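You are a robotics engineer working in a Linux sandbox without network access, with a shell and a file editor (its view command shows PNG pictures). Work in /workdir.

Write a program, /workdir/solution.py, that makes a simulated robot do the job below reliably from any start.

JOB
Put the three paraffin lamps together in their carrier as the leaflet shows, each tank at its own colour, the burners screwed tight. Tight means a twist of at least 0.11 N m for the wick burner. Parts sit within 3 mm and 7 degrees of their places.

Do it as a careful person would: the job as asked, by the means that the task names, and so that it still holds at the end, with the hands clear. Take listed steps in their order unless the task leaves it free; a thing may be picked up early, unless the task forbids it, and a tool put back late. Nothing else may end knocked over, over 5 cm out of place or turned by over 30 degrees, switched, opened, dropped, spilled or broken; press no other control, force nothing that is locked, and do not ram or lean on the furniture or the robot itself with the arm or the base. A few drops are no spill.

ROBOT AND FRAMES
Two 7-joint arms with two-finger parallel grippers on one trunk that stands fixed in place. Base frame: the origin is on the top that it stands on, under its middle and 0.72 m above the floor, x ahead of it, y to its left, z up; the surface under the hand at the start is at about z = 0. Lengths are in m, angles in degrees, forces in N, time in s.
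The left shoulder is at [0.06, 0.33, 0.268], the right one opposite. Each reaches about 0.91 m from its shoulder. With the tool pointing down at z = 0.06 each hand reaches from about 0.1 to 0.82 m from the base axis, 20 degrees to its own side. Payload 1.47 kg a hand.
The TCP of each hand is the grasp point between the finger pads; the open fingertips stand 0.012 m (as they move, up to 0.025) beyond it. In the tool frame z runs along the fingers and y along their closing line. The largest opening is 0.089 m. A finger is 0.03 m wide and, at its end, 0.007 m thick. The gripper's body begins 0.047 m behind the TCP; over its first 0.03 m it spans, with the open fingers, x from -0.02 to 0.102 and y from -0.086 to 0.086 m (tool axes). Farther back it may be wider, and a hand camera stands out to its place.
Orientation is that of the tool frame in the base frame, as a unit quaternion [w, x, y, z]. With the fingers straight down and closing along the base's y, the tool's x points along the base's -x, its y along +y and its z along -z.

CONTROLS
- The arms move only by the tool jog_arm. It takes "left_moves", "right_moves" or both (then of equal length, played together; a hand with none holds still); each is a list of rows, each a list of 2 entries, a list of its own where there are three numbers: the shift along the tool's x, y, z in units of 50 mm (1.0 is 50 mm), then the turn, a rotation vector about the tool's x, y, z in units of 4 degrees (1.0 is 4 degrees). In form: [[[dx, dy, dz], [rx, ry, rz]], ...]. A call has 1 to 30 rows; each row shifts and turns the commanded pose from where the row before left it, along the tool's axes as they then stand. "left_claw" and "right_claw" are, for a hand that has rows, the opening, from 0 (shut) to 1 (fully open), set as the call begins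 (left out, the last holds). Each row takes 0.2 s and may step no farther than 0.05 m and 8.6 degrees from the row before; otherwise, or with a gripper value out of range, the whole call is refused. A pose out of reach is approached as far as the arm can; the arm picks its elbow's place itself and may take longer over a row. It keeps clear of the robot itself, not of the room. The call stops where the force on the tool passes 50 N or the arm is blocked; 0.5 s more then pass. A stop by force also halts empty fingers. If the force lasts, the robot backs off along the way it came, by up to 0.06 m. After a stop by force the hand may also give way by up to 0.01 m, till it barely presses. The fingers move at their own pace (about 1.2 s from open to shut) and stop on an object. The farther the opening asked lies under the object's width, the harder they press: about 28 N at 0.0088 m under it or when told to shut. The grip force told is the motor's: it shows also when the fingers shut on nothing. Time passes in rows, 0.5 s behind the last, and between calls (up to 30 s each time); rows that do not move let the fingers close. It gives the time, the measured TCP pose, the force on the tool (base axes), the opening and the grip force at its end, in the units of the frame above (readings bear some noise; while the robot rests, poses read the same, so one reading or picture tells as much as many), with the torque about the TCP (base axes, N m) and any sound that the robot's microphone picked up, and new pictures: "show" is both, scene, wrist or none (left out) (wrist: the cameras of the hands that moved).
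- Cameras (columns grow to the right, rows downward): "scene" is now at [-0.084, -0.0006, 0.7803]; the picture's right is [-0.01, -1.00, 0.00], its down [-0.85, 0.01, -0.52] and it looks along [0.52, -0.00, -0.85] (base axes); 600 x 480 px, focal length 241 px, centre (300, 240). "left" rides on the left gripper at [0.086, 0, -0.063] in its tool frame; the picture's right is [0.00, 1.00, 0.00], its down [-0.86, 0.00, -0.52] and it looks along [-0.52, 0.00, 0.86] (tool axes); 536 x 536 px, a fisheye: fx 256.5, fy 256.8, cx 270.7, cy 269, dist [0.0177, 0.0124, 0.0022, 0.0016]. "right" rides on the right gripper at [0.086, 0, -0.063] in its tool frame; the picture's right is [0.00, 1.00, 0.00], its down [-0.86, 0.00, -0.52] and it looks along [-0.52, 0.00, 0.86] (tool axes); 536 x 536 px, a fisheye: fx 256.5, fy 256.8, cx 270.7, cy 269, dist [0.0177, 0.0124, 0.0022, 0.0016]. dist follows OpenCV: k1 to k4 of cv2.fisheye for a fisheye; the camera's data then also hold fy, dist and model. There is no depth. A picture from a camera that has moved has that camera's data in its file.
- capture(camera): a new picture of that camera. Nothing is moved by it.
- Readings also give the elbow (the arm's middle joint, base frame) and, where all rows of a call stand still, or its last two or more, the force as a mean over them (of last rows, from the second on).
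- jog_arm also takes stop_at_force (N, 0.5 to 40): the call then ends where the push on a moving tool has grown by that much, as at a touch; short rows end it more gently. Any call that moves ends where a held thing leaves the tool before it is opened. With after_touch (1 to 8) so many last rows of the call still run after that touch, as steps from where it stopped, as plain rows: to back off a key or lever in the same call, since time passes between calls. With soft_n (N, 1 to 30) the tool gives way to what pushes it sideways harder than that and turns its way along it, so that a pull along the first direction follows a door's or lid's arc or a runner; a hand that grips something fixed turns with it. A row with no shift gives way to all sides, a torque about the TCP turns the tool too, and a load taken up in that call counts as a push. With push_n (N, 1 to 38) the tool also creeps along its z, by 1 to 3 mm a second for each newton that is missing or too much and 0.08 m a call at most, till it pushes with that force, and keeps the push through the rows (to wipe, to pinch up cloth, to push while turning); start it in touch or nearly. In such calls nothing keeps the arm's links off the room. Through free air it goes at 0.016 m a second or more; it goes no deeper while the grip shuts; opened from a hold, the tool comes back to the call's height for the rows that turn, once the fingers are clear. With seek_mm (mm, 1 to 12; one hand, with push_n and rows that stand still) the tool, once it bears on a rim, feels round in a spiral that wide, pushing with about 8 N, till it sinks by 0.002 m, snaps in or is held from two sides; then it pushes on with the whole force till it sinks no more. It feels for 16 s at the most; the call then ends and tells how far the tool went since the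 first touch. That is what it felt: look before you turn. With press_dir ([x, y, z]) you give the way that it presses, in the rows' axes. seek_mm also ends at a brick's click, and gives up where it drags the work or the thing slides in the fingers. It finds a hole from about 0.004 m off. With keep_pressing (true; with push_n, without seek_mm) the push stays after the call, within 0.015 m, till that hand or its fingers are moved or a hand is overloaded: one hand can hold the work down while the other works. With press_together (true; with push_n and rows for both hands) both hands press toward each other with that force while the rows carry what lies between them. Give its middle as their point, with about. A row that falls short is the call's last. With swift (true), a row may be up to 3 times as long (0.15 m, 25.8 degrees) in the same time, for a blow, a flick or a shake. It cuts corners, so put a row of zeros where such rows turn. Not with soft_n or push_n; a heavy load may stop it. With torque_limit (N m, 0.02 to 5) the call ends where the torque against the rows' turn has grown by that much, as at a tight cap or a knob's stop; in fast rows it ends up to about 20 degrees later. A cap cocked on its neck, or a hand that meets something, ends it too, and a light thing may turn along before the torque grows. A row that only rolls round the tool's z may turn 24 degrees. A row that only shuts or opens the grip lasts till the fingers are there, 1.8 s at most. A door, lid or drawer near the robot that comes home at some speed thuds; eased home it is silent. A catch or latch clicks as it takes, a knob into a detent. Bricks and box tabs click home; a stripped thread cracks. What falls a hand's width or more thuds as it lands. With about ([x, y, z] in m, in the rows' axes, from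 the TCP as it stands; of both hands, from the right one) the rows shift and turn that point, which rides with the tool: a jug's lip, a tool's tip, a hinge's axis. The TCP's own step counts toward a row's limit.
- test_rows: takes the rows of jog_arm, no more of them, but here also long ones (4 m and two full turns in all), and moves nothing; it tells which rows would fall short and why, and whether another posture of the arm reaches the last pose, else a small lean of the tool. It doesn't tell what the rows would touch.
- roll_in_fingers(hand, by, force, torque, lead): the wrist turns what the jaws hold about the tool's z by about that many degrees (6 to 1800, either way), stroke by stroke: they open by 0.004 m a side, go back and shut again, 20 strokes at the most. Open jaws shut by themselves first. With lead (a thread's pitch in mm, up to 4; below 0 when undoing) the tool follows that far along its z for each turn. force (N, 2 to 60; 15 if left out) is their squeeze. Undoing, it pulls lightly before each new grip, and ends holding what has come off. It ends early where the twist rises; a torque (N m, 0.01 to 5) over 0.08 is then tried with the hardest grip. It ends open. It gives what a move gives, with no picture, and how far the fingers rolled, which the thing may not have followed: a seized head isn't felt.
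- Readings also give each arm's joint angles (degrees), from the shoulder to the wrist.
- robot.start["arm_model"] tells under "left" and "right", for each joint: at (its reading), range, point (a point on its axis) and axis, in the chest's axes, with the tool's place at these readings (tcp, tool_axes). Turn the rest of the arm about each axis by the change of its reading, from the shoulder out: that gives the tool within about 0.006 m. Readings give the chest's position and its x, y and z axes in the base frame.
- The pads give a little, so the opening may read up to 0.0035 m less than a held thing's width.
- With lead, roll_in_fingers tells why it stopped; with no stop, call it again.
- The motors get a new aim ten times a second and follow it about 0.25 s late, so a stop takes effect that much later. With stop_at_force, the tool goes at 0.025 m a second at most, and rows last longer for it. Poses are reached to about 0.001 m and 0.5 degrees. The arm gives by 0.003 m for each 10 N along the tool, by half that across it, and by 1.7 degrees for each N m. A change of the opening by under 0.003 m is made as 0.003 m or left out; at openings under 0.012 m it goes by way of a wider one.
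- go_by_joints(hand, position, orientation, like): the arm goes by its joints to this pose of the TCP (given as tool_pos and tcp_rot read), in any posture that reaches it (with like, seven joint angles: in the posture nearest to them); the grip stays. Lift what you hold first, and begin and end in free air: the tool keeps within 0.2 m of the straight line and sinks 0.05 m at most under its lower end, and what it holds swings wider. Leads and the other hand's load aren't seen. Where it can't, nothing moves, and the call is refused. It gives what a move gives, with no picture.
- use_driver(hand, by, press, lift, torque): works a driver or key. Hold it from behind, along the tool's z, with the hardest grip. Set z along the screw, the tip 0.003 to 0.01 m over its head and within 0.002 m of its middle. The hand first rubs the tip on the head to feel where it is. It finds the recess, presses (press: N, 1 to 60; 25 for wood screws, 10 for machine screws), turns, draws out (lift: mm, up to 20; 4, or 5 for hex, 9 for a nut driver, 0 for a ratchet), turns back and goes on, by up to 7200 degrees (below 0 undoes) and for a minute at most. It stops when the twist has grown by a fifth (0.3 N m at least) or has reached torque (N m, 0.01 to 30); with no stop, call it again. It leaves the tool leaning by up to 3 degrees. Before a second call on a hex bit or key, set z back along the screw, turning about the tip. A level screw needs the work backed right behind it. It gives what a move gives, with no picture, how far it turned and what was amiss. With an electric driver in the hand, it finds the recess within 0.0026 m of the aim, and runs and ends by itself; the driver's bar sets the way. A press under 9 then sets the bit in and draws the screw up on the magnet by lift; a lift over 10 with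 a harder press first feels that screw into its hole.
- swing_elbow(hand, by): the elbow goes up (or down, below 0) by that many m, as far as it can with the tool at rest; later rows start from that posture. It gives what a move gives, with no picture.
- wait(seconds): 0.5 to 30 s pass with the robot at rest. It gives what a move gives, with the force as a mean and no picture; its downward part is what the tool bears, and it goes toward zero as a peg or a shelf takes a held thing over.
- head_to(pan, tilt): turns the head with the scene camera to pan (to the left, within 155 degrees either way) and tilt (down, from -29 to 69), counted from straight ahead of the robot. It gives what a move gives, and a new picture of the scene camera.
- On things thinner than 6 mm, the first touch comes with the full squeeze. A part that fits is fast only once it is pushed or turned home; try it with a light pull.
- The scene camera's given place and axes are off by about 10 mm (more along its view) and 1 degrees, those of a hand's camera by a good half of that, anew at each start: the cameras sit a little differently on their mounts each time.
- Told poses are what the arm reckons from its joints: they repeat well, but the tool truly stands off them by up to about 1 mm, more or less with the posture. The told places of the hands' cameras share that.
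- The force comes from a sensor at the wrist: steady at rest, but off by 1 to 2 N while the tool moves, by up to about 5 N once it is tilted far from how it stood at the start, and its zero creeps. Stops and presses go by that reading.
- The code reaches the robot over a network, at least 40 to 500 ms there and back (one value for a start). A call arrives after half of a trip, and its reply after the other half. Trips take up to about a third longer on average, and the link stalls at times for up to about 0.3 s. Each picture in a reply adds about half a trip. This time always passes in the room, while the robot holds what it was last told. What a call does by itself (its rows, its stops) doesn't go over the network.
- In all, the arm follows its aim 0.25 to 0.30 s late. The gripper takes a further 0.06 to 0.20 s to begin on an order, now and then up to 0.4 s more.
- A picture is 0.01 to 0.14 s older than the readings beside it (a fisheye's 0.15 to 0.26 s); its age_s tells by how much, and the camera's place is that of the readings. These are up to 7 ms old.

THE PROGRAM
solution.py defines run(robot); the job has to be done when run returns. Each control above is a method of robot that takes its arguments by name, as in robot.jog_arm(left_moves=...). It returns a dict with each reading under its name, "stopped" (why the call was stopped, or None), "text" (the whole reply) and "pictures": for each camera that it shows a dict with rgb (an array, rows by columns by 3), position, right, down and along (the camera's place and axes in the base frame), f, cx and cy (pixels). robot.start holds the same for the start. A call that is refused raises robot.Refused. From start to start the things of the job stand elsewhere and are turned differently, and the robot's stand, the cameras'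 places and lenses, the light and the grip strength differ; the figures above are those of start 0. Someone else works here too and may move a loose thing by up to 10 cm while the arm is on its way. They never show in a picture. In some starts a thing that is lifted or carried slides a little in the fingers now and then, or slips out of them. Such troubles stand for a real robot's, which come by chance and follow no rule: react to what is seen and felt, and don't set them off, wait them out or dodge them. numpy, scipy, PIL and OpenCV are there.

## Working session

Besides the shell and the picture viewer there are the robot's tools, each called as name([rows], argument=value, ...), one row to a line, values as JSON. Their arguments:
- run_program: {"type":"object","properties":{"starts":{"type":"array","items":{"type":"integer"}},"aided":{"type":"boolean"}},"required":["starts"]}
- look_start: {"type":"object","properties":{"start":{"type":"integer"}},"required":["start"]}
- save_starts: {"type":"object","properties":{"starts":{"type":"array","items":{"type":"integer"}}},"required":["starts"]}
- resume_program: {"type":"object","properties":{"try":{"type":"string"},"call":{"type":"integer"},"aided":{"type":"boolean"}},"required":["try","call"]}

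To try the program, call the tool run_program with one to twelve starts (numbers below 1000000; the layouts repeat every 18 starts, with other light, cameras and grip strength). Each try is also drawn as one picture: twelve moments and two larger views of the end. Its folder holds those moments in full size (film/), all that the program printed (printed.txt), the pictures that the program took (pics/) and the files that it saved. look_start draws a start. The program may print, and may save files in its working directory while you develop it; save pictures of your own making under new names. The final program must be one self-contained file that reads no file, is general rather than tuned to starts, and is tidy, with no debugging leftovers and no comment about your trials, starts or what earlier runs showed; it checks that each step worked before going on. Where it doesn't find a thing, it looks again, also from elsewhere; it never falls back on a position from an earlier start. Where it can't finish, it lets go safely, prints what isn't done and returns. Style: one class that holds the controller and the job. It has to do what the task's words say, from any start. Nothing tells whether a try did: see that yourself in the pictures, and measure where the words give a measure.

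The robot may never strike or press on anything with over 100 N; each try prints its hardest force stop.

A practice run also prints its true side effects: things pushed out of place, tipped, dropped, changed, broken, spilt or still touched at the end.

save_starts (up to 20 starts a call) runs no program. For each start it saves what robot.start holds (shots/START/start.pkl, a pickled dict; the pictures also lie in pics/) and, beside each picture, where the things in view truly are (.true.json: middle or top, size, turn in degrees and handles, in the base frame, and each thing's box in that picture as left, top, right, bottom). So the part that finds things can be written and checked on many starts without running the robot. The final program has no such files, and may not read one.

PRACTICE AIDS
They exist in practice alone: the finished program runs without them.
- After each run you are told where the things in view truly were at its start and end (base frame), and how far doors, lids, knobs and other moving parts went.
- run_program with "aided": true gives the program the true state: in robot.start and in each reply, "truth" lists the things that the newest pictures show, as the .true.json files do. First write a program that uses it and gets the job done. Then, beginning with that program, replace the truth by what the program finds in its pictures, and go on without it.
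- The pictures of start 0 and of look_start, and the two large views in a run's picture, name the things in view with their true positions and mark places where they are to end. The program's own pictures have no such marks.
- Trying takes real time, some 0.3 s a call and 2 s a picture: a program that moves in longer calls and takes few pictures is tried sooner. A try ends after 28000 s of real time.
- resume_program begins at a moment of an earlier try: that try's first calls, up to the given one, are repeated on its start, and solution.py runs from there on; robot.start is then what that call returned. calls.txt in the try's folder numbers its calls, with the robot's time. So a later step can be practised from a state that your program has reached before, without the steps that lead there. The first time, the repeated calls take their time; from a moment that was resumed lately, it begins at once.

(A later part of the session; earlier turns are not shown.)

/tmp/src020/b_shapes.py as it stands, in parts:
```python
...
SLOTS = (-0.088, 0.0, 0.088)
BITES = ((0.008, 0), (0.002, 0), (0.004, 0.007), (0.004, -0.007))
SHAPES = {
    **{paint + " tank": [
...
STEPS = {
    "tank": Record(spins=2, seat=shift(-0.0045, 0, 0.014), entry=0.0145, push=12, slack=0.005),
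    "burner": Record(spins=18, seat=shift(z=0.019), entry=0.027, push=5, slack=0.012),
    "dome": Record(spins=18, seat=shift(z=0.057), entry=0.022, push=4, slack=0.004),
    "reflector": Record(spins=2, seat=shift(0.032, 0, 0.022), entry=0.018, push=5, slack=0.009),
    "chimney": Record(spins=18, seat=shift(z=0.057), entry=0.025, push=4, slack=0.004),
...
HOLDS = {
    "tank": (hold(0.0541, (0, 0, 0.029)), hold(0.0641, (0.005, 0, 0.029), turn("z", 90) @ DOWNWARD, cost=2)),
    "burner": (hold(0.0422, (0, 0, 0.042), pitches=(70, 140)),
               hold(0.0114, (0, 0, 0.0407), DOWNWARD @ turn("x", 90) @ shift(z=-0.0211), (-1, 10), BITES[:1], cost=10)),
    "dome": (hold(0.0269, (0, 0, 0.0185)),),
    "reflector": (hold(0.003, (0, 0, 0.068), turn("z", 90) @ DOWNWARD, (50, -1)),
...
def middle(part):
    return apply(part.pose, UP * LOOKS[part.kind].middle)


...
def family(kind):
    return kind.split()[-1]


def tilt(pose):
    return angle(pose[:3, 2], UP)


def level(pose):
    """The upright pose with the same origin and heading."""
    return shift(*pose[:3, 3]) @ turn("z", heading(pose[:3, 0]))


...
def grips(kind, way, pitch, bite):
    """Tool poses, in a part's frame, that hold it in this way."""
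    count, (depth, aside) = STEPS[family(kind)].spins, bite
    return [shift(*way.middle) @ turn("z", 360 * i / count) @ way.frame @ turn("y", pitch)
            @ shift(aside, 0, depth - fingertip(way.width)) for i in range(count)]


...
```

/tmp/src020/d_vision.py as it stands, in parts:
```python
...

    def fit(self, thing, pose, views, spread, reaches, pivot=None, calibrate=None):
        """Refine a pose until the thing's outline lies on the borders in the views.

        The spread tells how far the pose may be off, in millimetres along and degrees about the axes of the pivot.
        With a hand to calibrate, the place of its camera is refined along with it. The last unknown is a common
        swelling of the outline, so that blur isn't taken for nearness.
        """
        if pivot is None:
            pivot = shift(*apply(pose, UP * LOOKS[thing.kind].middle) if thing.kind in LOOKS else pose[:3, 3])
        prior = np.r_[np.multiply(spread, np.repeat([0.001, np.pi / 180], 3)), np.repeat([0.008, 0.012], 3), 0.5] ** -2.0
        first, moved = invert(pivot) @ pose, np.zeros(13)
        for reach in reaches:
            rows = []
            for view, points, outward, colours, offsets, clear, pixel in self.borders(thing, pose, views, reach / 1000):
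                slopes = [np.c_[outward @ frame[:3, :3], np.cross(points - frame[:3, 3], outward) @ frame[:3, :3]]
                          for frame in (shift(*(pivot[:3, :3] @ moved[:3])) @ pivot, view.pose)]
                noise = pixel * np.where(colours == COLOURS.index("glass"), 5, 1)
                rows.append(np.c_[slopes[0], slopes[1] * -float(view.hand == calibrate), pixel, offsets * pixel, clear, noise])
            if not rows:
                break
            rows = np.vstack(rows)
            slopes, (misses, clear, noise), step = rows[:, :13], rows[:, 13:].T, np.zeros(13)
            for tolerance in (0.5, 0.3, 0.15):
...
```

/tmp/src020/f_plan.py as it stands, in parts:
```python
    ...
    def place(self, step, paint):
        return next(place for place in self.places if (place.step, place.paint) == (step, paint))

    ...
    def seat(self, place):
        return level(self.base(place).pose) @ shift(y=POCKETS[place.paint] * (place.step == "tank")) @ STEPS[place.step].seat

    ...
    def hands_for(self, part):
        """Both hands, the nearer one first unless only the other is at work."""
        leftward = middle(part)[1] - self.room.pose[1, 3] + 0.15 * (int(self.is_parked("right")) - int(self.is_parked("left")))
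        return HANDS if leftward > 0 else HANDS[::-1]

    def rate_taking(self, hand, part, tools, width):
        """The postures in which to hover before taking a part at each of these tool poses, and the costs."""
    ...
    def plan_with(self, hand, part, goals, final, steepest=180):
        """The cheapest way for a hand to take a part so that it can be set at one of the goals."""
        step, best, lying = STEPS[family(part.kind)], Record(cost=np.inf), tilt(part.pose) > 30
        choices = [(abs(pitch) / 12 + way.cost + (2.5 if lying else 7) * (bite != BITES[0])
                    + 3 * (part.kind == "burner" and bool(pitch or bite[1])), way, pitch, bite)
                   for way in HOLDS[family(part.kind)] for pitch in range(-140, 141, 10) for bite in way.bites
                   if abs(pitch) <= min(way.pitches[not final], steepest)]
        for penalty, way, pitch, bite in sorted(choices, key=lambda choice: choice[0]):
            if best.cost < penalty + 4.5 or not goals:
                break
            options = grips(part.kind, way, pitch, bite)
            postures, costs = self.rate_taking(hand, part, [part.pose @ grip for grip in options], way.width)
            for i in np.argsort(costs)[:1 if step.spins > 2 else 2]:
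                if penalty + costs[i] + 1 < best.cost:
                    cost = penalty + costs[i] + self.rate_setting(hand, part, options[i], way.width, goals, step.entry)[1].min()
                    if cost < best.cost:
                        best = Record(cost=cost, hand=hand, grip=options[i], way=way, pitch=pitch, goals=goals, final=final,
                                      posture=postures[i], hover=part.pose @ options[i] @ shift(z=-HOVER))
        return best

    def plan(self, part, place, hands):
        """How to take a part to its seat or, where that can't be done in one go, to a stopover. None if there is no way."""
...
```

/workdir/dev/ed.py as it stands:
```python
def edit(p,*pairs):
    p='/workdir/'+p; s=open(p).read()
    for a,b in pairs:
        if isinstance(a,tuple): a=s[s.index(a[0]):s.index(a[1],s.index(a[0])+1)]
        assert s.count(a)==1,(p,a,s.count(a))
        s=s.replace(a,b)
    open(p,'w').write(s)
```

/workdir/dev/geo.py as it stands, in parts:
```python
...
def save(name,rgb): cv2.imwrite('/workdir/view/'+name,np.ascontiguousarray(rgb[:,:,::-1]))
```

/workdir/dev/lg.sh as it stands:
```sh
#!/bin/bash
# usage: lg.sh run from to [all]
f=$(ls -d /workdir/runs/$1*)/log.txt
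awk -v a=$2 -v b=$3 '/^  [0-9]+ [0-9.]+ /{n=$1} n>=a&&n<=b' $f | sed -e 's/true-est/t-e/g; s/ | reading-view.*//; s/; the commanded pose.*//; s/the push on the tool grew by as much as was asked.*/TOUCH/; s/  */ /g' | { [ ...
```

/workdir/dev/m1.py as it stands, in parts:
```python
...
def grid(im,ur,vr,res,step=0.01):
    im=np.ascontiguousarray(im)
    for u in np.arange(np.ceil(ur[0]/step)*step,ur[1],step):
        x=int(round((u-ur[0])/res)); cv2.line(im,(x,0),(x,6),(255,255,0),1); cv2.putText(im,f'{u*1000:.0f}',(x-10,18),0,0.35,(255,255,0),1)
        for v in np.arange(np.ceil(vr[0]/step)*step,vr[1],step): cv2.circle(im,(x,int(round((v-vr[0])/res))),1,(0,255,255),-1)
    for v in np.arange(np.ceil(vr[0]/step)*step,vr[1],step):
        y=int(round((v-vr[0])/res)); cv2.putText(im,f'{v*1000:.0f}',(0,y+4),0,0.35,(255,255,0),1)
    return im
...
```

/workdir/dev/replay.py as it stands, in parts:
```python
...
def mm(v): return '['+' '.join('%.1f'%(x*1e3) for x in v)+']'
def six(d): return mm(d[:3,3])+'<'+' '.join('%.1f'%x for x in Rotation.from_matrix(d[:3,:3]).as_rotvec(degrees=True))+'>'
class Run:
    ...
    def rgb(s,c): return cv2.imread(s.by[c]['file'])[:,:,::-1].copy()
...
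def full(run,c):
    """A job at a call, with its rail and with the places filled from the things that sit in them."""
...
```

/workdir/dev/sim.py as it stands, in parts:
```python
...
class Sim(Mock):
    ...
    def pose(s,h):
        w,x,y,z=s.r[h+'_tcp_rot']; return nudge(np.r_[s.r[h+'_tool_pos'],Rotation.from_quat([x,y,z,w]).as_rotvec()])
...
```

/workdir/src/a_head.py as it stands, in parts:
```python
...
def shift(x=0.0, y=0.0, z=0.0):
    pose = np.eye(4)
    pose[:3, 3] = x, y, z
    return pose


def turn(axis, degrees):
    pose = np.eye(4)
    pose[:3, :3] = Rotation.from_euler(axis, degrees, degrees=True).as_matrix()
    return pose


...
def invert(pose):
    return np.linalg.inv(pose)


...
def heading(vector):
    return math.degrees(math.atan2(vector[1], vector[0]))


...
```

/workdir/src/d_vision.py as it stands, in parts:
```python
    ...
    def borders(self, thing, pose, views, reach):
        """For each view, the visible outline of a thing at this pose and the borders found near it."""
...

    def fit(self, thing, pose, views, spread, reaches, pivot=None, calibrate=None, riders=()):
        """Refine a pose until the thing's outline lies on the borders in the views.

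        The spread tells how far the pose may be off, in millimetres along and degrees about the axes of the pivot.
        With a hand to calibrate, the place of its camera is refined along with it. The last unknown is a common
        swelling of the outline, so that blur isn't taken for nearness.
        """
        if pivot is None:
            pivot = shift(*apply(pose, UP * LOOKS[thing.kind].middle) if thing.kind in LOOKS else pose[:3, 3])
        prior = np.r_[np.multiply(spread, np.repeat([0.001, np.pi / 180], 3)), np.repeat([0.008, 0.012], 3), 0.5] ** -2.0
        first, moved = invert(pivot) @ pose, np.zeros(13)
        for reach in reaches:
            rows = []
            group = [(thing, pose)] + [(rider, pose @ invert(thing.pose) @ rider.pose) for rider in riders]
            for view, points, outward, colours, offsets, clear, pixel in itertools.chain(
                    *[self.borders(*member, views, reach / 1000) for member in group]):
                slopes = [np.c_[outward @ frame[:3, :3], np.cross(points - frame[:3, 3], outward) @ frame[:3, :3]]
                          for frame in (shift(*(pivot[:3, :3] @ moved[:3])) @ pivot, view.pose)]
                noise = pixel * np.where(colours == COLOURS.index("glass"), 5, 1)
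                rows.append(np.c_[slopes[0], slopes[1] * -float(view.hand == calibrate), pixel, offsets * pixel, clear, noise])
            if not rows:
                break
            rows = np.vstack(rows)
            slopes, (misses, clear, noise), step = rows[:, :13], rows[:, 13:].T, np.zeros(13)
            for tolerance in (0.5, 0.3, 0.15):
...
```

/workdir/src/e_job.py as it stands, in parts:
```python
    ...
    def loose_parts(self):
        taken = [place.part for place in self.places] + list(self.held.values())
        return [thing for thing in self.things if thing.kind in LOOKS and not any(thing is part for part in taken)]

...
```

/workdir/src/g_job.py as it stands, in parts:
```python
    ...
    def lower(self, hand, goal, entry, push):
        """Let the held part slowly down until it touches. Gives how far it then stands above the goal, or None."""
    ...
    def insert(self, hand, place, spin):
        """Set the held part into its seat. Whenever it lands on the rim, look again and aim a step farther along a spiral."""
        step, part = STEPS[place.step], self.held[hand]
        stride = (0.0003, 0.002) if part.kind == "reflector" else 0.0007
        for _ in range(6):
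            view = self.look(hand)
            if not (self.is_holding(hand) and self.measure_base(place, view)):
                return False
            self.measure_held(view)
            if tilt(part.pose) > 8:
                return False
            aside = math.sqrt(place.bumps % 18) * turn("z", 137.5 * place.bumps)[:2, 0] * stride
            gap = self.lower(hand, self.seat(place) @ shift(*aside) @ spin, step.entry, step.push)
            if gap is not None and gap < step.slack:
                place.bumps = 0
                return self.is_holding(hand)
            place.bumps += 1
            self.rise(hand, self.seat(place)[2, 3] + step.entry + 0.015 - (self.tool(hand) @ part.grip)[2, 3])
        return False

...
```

```bash
cd /workdir; export OMP_NUM_THREADS=1 OPENBLAS_NUM_THREADS=1; python3 - <<'EOF'
exec(open('dev/ed.py').read())
edit('src/d_vision.py',
("pivot=None, calibrate=None, riders=()):","pivot=None, calibrate=None):"),
("""            group = [(thing, pose)] + [(rider, pose @ invert(thing.pose) @ rider.pose) for rider in riders]
            for view, points, outward, colours, offsets, clear, pixel in itertools.chain(
                    *[self.borders(*member, views, reach / 1000) for member in group]):
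""","""            for view, points, outward, colours, offsets, clear, pixel in self.borders(thing, pose, views, reach / 1000):
"""))
edit('src/g_job.py',
('''        """Set the held part into its seat. Whenever it lands on the rim, look again and aim a step farther along a spiral."""
        step, part = STEPS[place.step], self.held[hand]
        stride = (0.0003, 0.002) if part.kind == "reflector" else 0.0007
''','''        """Set the held part into its seat. Whenever it lands on the rim, look again and aim a step farther along a spiral.

        The spiral is longest along the camera's line of sight, in which a picture tells least.
        """
        step, part = STEPS[place.step], self.held[hand]
'''),
('''            aside = math.sqrt(place.bumps % 18) * turn("z", 137.5 * place.bumps)[:2, 0] * stride
            gap = self.lower(hand, self.seat(place) @ shift(*aside) @ spin, step.entry, step.push)
''','''            aside = math.sqrt(place.bumps % 18) * turn("z", 137.5 * place.bumps)[:2, 0] * [0.0015, 0.0005]
            gap = self.lower(hand, shift(*level(view.tool)[:2, :2] @ aside) @ self.seat(place) @ spin, step.entry, step.push)
'''))
edit('src/f_plan.py',
('''                   for way in HOLDS[family(part.kind)] for pitch in range(-140, 141, 10) for bite in way.bites
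                   if abs(pitch) <= min(way.pitches[not final], steepest)]
''','''                   for way in HOLDS[family(part.kind)] for pitch in range(-140, 141, 10)
                   for bite in (way.bites if lying else sorted({(way.bites[0][0], aside) for _, aside in way.bites}))
                   if abs(pitch) <= min(way.pitches[not final], steepest)]
'''))
EOF
cat dev/cover.py | head -50; cat > /tmp/p1.py <<'EOF'
exec(open('/workdir/dev/replay.py').read())
import time
for name,kind in (('018_start88','dome'),('020_start124','dome'),('020_start116','dome'),('020_start125','dome'),('017_start71','dome')):
    R=Run(name); c=next(a['call'] for a in R.snaps if a['hand']=='right' and 'approach' in a['stack'] and a['call']>150); j=full(R,c)
    for p in j.loose_parts():
        if p.kind in('dome','chimney'):
            t=time.time(); pl=j.plan(p,j.place('dome','green'),j.hands_for(p))
            print(name,c,p.kind,middle(p).round(3),round(tilt(p.pose)),pl and (pl.hand,pl.pitch,round(pl.cost,1),pl.final,mm(invert(pl.grip)[:3,:3]@np.array(pl.way.middle)+invert(pl.grip)[:3,3])),round(time.time()-t,1))
EOF
python3 /tmp/p1.py
```

```text
exec(open('/workdir/dev/replay.py').read())
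import time
# usage: cover.py make N | cover.py run tag [only-bad-of-tag]
def states():
    out=[]
    for d in sorted(glob.glob('/workdir/runs/018_*')):
        r=Run(os.path.basename(d)); seen=set()
        for a in r.snaps:
            if any(a['held'].values()) or a['call']<58 or 'approach' not in a['stack']: continue
            j=full(r,a['call']); n=sum(p.done for p in j.places)
            if n%3==0 and n not in seen and n<15 and not j.missing(): seen.add(n); out.append((os.path.basename(d),a['call'],list(STEPS)[n//3]))
    return out
runs={}
def job(name,call):
    if name not in runs: runs.clear(); runs[name]=Run(name)
    return full(runs[name],call)
if sys.argv[1]=='make':
    rng=np.random.default_rng(1); cases=[]
    for name,call,step in states():
        j=job(name,call); parts=[p for p in j.loose_parts() if family(p.kind)==step]
        if step=='reflector': continue
        k=0
        for _ in range(4000):
            part=parts[rng.integers(len(parts))]; a=rng.uniform(0,7); spot=middle(part)[:2]+0.1*np.sqrt(rng.uniform())*np.array([np.cos(a),np.sin(a)])
            g=j.ground(spot)
            if g>0.01 or not j.on_table(np.r_[spot,0]): continue
            poses=[p for p in resting_poses(part.kind,spot,g) if abs(tilt(p)-(62 if step=='burner' else 0))<1]
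            pose=poses[rng.integers(len(poses))]
            if step=='tank': pose=shift(*spot)@turn('z',rng.uniform(0,30))@shift(*-spot)@pose
            pts=apply(pose,mesh(part.kind).corners); S=j.solids([part,j.room])
            if distance(pts+0.0005*UP,S).min()<-0.0002 or distance(apply(pose,UP*LOOKS[part.kind].middle)[None],S).min()<0.008: continue
            high=pts[pts[:,2]>pts[:,2].min()+0.012]; tall=[s for s in S if apply(s.pose,s.corners)[:,2].max()>0.015]
            if distance(high,tall).min()>0.03: continue
            cases.append((name,call,step,[i for i,t in enumerate(j.things) if t is part][0],pose)); k+=1
            if k==int(sys.argv[2])*(5 if step=='dome' else 1): break
    pickle.dump(cases,open('/tmp/cases.pkl','wb')); print(len(cases))
elif sys.argv[1]=='run':
    cases=pickle.load(open('/tmp/cases.pkl','rb')); res={}; half=int(sys.argv[3]); t0=time.time()
    old={**pickle.load(open('/tmp/cov_%s0.pkl'%sys.argv[4],'rb')),**pickle.load(open('/tmp/cov_%s1.pkl'%sys.argv[4],'rb'))} if len(sys.argv)>4 else None
    for i,(name,call,step,k,pose) in enumerate(cases):
        if i*2//len(cases)!=half: continue
        if old and old[i] in('final','stop'): res[i]=old[i]; continue
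        j=job(name,call); part=j.things[k]; part.pose=pose; place=next(p for p in j.places if p.kind==part.kind and not p.done)
        p=j.plan(part,place,j.hands_for(part))
        res[i]=('final' if p.final else 'stop') if p else 'push' if any(np.isfinite(j.plan_push(h,part).cost) for h in HANDS) else 'NONE'
    pickle.dump(res,open('/tmp/cov_%s%d.pkl'%(sys.argv[2],half),'wb')); print('cpu',round(time.time()-t0))
elif sys.argv[1]=='show':
    import collections
    cases=pickle.load(open('/tmp/cases.pkl','rb')); res={**pickle.load(open('/tmp/cov_%s0.pkl'%sys.argv[2],'rb')),**pickle.load(open('/tmp/cov_%s1.pkl'%sys.argv[2],'rb'))}
    for step in STEPS: print(step,dict(collections.Counter(res[i] for i in res if cases[i][2]==step)))
018_start88 198 dome [ 0.513 -0.374  0.014] 0 ('right', 0, np.float64(4.6), True, '[0.0 0.0 16.8]') 0.2
018_start88 198 dome [ 0.32  -0.421  0.019] 0 None 5.2
018_start88 198 chimney [ 0.344 -0.307  0.048] 0 ('right', 0, np.float64(3.5), True, '[0.0 0.0 16.7]') 0.2
018_start88 198 chimney [ 0.354 -0.233  0.048] 0 ('right', 0, np.float64(3.5), True, '[0.0 0.0 16.7]') 0.2
018_start88 198 chimney [ 0.587 -0.368  0.041] 0 ('right', 0, np.float64(2.7), True, '[0.0 0.0 16.7]') 0.1
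020_start124 200 dome [ 0.512 -0.375  0.012] 0 ('right', 0, np.float64(5.4), True, '[0.0 0.0 16.8]') 0.3
020_start124 200 dome [ 0.318 -0.421  0.018] 0 None 4.5
020_start124 200 chimney [ 0.343 -0.307  0.049] 0 ('right', 0, np.float64(3.2), True, '[0.0 0.0 16.7]') 0.2
020_start124 200 chimney [ 0.354 -0.233  0.047] 0 ('right', 0, np.float64(3.3), True, '[0.0 0.0 16.7]') 0.2
020_start124 200 chimney [ 0.586 -0.368  0.041] 0 ('right', 0, np.float64(3.4), True, '[0.0 0.0 16.7]') 0.2
020_start116 171 dome [ 0.2   -0.548  0.013] 0 ('right', 0, np.float64(5.8), True, '[0.0 0.0 16.8]') 0.4
020_start116 171 dome [ 0.133 -0.46   0.012] 0 ('right', -20, np.float64(7.3), False, '[-0.0 0.0 16.8]') 4.2
020_start116 171 dome [ 0.337 -0.285  0.02 ] 0 ('right', 0, np.float64(4.8), True, '[0.0 0.0 16.8]') 0.1
020_start116 171 chimney [ 0.299 -0.354  0.048] 0 ('right', 0, np.float64(3.3), True, '[0.0 0.0 16.7]') 0.1
020_start116 171 chimney [ 0.532 -0.402  0.04 ] 0 ('right', 0, np.float64(2.9), True, '[0.0 0.0 16.7]') 0.2
020_start116 171 chimney [ 0.528 -0.328  0.04 ] 0 ('right', 0, np.float64(3.4), True, '[0.0 0.0 16.7]') 0.2
020_start125 176 dome [ 0.178 -0.45   0.013] 0 ('right', -20, np.float64(6.0), False, '[-0.0 0.0 16.8]') 6.0
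020_start125 176 dome [ 0.29 -0.35  0.02] 0 ('right', 0, np.float64(6.9), True, '[0.0 0.0 16.8]') 0.6
020_start125 176 dome [ 0.405 -0.295  0.02 ] 0 ('right', 0, np.float64(4.5), True, '[0.0 0.0 16.8]') 0.2
020_start125 176 chimney [ 0.351 -0.353  0.048] 0 ('right', 0, np.float64(3.1), True, '[0.0 0.0 16.7]') 0.2
020_start125 176 chimney [ 0.582 -0.311  0.025] 100 ('right', 80, np.float64(15.1), False, '[0.0 0.0 16.7]') 8.3
020_start125 176 chimney [ 0.401 -0.15   0.038] 0 ('right', 0, np.float64(2.7), True, '[0.0 0.0 16.7]') 0.1Traceback (most recent call last):
  File "/tmp/p1.py", line 4, in <module>
    R=Run(name); c=next(a['call'] for a in R.snaps if a['hand']=='right' and 'approach' in a['stack'] and a['call']>150); j=full(R,c)
                   ~~~~^^^^^^^^^^^^^^^^^^^^^^^^^^^^^^^^^^^^^^^^^^^^^^^^^^^^^^^^^^^^^^^^^^^^^^^^^^^^^^^^^^^^^^^^^^^^^^^^^
StopIteration
```

```bash
cd /workdir; export OMP_NUM_THREADS=1 OPENBLAS_NUM_THREADS=1; cat > /tmp/p2.py <<'EOF'
exec(open('/workdir/dev/replay.py').read())
for name,c in (('018_start88',198),('020_start124',200)):
    R=Run(name); j=full(R,c); part=[p for p in j.loose_parts() if p.kind=='dome' and abs(middle(p)[0]-0.32)<0.01][0]
    print(name,six(invert(j.rail.pose)@part.pose),six(j.rail.pose)); way=HOLDS['dome'][0]
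    for depth in (0.008,0.006,0.004,0.002):
        for aside in (0,0.007,-0.007,0.01,-0.01):
            ok=[]
            for pitch in range(-90,91,10):
                G=grips('dome',way,pitch,(depth,aside)); c_=j.rate_taking('right',part,[part.pose@g for g in G],way.width)[1]
                if np.isfinite(c_.min()): ok.append((pitch,round(float(c_.min()),1),int(heading((part.pose@G[c_.argmin()])[:3,0]))))
            if ok: print('  ',depth,aside,ok)
c=[a['call'] for a in R.snaps if 'approach' in a['stack'] and a['hand']=='right'][2:6]
save('a.png',grid([R.rgb(k) for k in c],2))
EOF
python3 /tmp/p2.py; W=200 bash dev/lg.sh 020_start124 195 262 | head -40
```

```text
018_start88 [-29.7 -28.8 6.8]<0.0 -0.0 -2.6> [348.3 -390.5 -0.0]<-0.0 0.0 2.6>
   0.008 0.01 [(-20, 4.9, -79), (-10, 3.7, -99)]
   0.008 -0.01 [(10, 4.1, 80), (20, 5.2, 100)]
   0.006 0.01 [(-20, 4.4, -79), (-10, 3.4, -99)]
   0.006 -0.01 [(10, 3.9, 80), (20, 4.8, 100)]
   0.004 0.007 [(-20, 4.8, -79)]
   0.004 -0.007 [(20, 5.1, 100)]
   0.004 0.01 [(-20, 4.3, -79), (-10, 3.2, -99)]
   0.004 -0.01 [(10, 3.6, 80), (20, 4.6, 100)]
   0.002 0.007 [(-20, 4.1, -79)]
   0.002 -0.007 [(20, 4.4, 100)]
   0.002 0.01 [(-20, 4.2, -79), (-10, 2.9, -99)]
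   0.002 -0.01 [(10, 3.3, 80), (20, 4.5, 100)]
020_start124 [-30.1 -28.7 5.7]<0.0 -0.0 -2.5> [346.9 -391.1 -0.0]<-0.0 0.0 2.5>
   0.008 0.01 [(-20, 4.9, -80), (-10, 3.2, -100)]
   0.008 -0.01 [(10, 3.3, 79), (20, 5.0, 99)]
   0.006 0.01 [(-20, 4.5, -80), (-10, 2.9, -100)]
   0.006 -0.01 [(10, 3.0, 79), (20, 4.6, 99)]
   0.004 0.007 [(-20, 4.9, -80)]
   0.004 -0.007 [(20, 5.0, 99)]
   0.004 0.01 [(-20, 4.1, -80), (-10, 2.7, -100)]
   0.004 -0.01 [(10, 2.8, 79), (20, 4.2, 99)]
   0.002 0.007 [(-20, 4.2, -80)]
   0.002 -0.007 [(20, 4.3, 99)]
   0.002 0.01 [(-20, 4.0, -80), (-10, 2.4, -100)]
   0.002 -0.01 [(10, 2.5, 79), (20, 4.1, 99)]
IDENT dome 0.66 t-e [-1.0 0.8 0.2] tilt 0/0.0 yaw 102/-90.0
PLAN dome [ 0.319 -0.421 0.02 ] tilt 0 ('right', 'pitch', -20, 'cost 16.2', True, 'w27') cpu 0.3
GRASP True 0.0269 [-0.7 -0.0 -0.4]<-0.0 -0.1 -0.0> t-e [-0.8 -0.2 0.1] tilt 0/0.2 yaw 102/-90.1
BASE green tank True [-0.2 0.2 0.0]<0.0 0.0 -0.0> like 0.51 t-e [-0.4 -0.0 0.0] tilt 0/0.1 yaw -90/-90.1
HELD dome prior: t-e [0.7 -0.7 -2.1] tilt 0/0.1 yaw 162/-30.1 | moved [-0.4 -0.0 -0.7] foot [-0.4 -0.0 -0.7] like 0.55 swung 0.0
LOWER dome gap 1.4 off [-0.3 0.8] t-e [0.2 0.1 -0.9] tilt 0/0.1 yaw 162/-30.2
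CONFIRM green dome True [-0.0 0.3 0.0]<-0.0 -0.0 60.0> like 0.48 t-e [-0.1 0.9 0.5] tilt 0/0.0 yaw 163/-90.1
INSTALL blue dome 683.1
PLAN dome [ 0.512 -0.375 0.012] tilt 0 ('right', 'pitch', 0, 'cost 5.1', True, 'w27') cpu 0.1
IDENT dome 0.74 t-e [-0.6 0.7 -0.3] tilt 0/0.0 yaw -125/-90.0
PLAN dome [ 0.513 -0.375 0.013] tilt 0 ('right', 'pitch', 0, 'cost 4.7', True, 'w27') cpu 0.1
GRASP True 0.0269 [0.5 0.0 0.4]<-0.0 -0.1 0.0> t-e [-0.8 -0.0 0.3] tilt 0/0.1 yaw -125/-90.0
BASE blue tank True [0.3 0.1 0.0]<0.0 0.0 0.0> like 0.37 t-e [-0.3 1.2 -0.0] tilt 0/0.1 yaw -89/-90.3
HELD dome prior: t-e [0.5 0.4 -2.2] tilt 0/0.1 yaw -66/-30.4 | moved [-0.1 -0.0 -0.9] foot [-0.0 -0.0 -0.9] like 0.33 swung 0.0
LOWER dome gap 1.6 off [0.1 -0.2] t-e [-0.1 0.3 -1.2] tilt 0/0.1 yaw -65/-29.8
CONFIRM blue dome True [0.5 -0.2 -0.0]<0.0 0.0 60.0> like 0.48 t-e [0.0 0.1 0.5] tilt 0/0.0 yaw -65/-90.3
INSTALL red reflector 711.2
PLAN reflector [ 0.435 -0.387 0.074] tilt 0 ('right', 'pitch', 0, 'cost 3.0', True, 'w3') cpu 0.1
SLOT 0.37 t-e [-0.5 0.3 0.5] tilt 1/1.2 yaw -88/-87.5
PLAN reflector [ 0.433 -0.387 0.074] tilt 1 ('right', 'pitch', 0, 'cost 2.9', True, 'w3') cpu 0.1
GRASP True 0.0032 [0.1 0.0 -0.4]<0.0 -0.2 0.0> t-e [-0.3 0.0 -0.6] tilt 1/1.3 yaw -87/-87.5
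BASE red tank True [0.8 -0.3 -0.0]<0.0 0.0 -0.1> like 0.34 t-e [-1.0 -0.3 -0.0] tilt 0/0.1 yaw -90/-90.1
HELD reflector prior: t-e [0.8 0.2 -2.8] tilt 0/0.0 yaw -90/-89.8 | moved [0.0 0.0 0.0] foot [0.0 0.0 0.0] like 0.12 swung 0.0
LOWER reflector gap 0.1 off [0.3 0.3] t-e [0.1 0.5 0.4] tilt 0/0.0 yaw -90/-90.3
INSTALL green reflector 743.3
PLAN reflector [ 0.347 -0.391 0.074] tilt 0 ('right', 'pitch', 0, 'cost 3.5', True, 'w3') cpu 0.0
SLOT 0.46 t-e [-0.3 1.1 0.5] tilt 1/1.4 yaw -88/-87.6
PLAN reflector [ 0.345 -0.391 0.074] tilt 1 ('right', 'pitch', 0, 'cost 3.1', True, 'w3') cpu 0.1
GRASP True 0.0032 [0.1 0.0 -0.1]<0.0 0.3 0.0> t-e [-1.1 -0.1 -0.5] tilt 2/1.6 yaw -87/-87.5
BASE green tank True [-0.6 -0.4 0.0]<0.0 0.0 -0.1> like 0.41 t-e [0.2 0.4 0.0] tilt 0/0.1 yaw -90/-90.2
HELD reflector prior: t-e [-0.1 -0.1 -2.9] tilt 0/0.2 yaw -90/-90.0 | moved [0.0 0.0 0.0] foot [0.0 0.0 0.0] like 0.24 swung 0.0
LOWER reflector gap -0.1 off [0.4 0.8] t-e [-0.2 0.9 0.7] tilt 0/0.5 yaw -90/-90.5
INSTALL blue reflector 772.0
PLAN reflector [ 0.259 -0.395 0.074] tilt 0 ('right', 'pitch', -10, 'cost 5.2', True, 'w3') cpu 0.1
```

View /workdir/view/a.png

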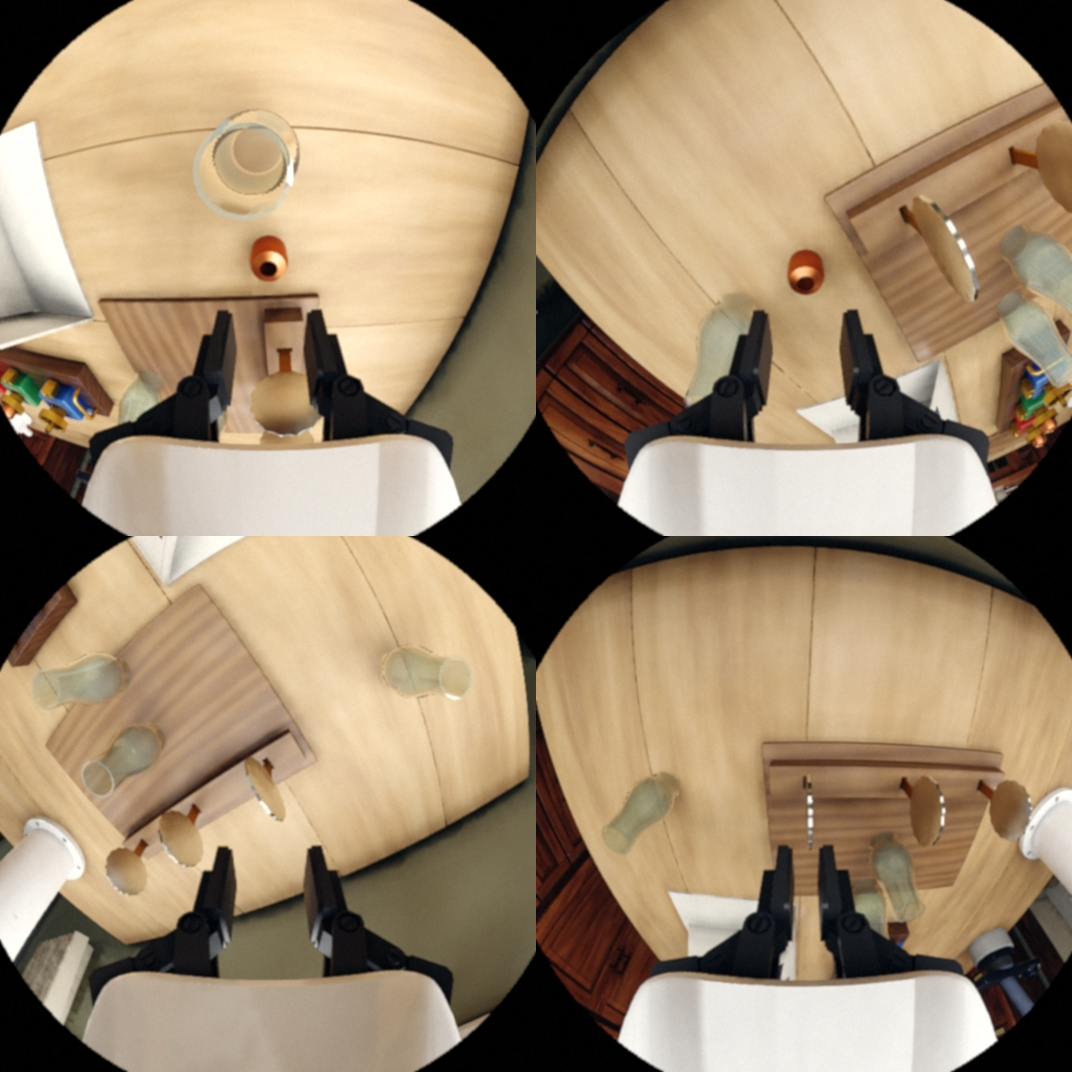

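```bash
cd /workdir; export OMP_NUM_THREADS=1 OPENBLAS_NUM_THREADS=1; python3 - <<'EOF'
exec(open('dev/ed.py').read())
edit('src/f_plan.py',
('''                   for way in HOLDS[family(part.kind)] for pitch in range(-140, 141, 10)
                   for bite in (way.bites if lying else sorted({(way.bites[0][0], aside) for _, aside in way.bites}))
                   if abs(pitch) <= min(way.pitches[not final], steepest)]
''','''                   for way in HOLDS[family(part.kind)] for pitch in range(-140, 141, 10) for bite in way.bites
                   if abs(pitch) <= min(way.pitches[not final], steepest) and (lying or bite[0] == way.bites[0][0])]
'''))
edit('src/b_shapes.py',("(0.004, -0.007))\nSHAPES","(0.004, -0.007), (0.008, 0.01), (0.008, -0.01))\nSHAPES"))
EOF
sed -i "s/,('017_start71','dome')//" /tmp/p1.py; python3 /tmp/p1.py | grep dome; grep -n "LOST\|SEARCH\|^\*\* ->\|rim" runs/020_start116/log.txt | head -12; W=200 bash dev/lg.sh 020_start116 170 260 | head -60
```

```text
018_start88 198 dome [ 0.513 -0.374  0.014] 0 ('right', 0, np.float64(4.6), True, '[0.0 0.0 16.8]') 0.2
018_start88 198 dome [ 0.32  -0.421  0.019] 0 ('right', -10, np.float64(13.1), False, '[-10.0 0.0 16.8]') 2.7
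020_start124 200 dome [ 0.512 -0.375  0.012] 0 ('right', 0, np.float64(5.4), True, '[0.0 0.0 16.8]') 0.4
020_start124 200 dome [ 0.318 -0.421  0.018] 0 ('right', -10, np.float64(12.9), False, '[-10.0 0.0 16.8]') 2.3
020_start116 171 dome [ 0.2   -0.548  0.013] 0 ('right', 0, np.float64(5.8), True, '[0.0 0.0 16.8]') 0.4
020_start116 171 dome [ 0.133 -0.46   0.012] 0 ('right', -20, np.float64(15.5), True, '[10.0 -0.0 16.8]') 3.2
020_start116 171 dome [ 0.337 -0.285  0.02 ] 0 ('right', 0, np.float64(4.8), True, '[0.0 0.0 16.8]') 0.2
020_start125 176 dome [ 0.178 -0.45   0.013] 0 ('right', -20, np.float64(14.3), True, '[10.0 -0.0 16.8]') 3.4
020_start125 176 dome [ 0.29 -0.35  0.02] 0 ('right', 0, np.float64(6.9), True, '[0.0 0.0 16.8]') 0.5
020_start125 176 dome [ 0.405 -0.295  0.02 ] 0 ('right', 0, np.float64(4.5), True, '[0.0 0.0 16.8]') 0.2
304:** rim 200 dome 8
308:** LOST 202 dome
310:** SEARCH 203 {'dome': 1}
366:** -> 258 {'dome': 1}
394:** rim 277 dome 23
402:** rim 281 dome 22
410:** rim 285 dome 22
418:** rim 289 dome 22
426:** rim 293 dome 23
434:** rim 297 dome 22
444:** rim 303 dome 23
452:** rim 307 dome 23
IDENT dome 0.78 t-e [0.6 0.6 0.1] tilt 0/0.0 yaw 57/-90.0
PLAN dome [ 0.337 -0.285 0.02 ] tilt 0 ('right', 'pitch', 0, 'cost 4.8', True, 'w27') cpu 0.1
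GRASP True 0.0265 [-0.7 0.0 0.7]<0.0 -0.3 -0.0> t-e [0.9 -0.3 -0.1] tilt 0/0.1 yaw 57/-90.0
BASE red tank True [-0.2 0.9 0.0]<0.0 0.0 0.1> like 0.46 t-e [0.8 -0.2 0.0] tilt 0/0.0 yaw -88/-90.1
HELD dome prior: t-e [1.9 0.4 0.3] tilt 0/0.0 yaw 117/-30.2 | moved [0.4 0.0 0.0] foot [0.4 0.0 0.0] like 0.45 swung 0.0
LOWER dome gap 2.4 off [0.4 0.4] t-e [-0.3 0.4 0.1] tilt 3/0.1 yaw 117/-30.2
CONFIRM red dome True [0.2 -1.2 0.0]<0.0 -0.0 60.0> like 0.49 t-e [0.1 -0.2 0.5] tilt 0/0.0 yaw 118/-90.1
INSTALL green dome 645.1
PLAN dome [ 0.133 -0.46 0.012] tilt 0 ('right', 'pitch', -20, 'cost 13.8', True, 'w27') cpu 4.1
IDENT dome 0.79 t-e [0.7 0.5 0.3] tilt 0/0.0 yaw 67/-90.0
PLAN dome [ 0.133 -0.46 0.012] tilt 0 ('right', 'pitch', -20, 'cost 13.5', True, 'w27') cpu 1.7
GRASP True 0.0265 [0.1 -0.0 -0.3]<-0.0 -0.2 -0.0> t-e [-0.6 -0.3 -0.1] tilt 0/0.2 yaw 66/-90.1
BASE green tank True [-1.1 0.4 0.0]<0.0 0.0 0.2> like 0.42 t-e [0.9 0.9 0.0] tilt 0/0.1 yaw -89/-90.0
HELD dome prior: t-e [0.4 -0.5 -0.1] tilt 0/0.3 yaw -174/29.8 | moved [-0.7 0.0 -0.0] foot [-0.7 0.0 -0.0] like 0.49 swung 0.0
LOWER dome gap 8.1 off [4.4 4.2] t-e [-5.1 -4.2 -7.6] tilt 0/1.0 yaw -168/30.1
** rim 200 dome 8
** STOPPED 201 jog_arm stopped in row 2 (right hand): the held thing left the tool; the comma
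** LOST 202 dome
** SEARCH 203 {'dome': 1}
** -> 258 {'dome': 1}
INSTALL green dome 809.6
PLAN dome [ 0.2 -0.548 0.013] tilt 0 ('right', 'pitch', 0, 'cost 7.7', True, 'w27') cpu 0.6
```

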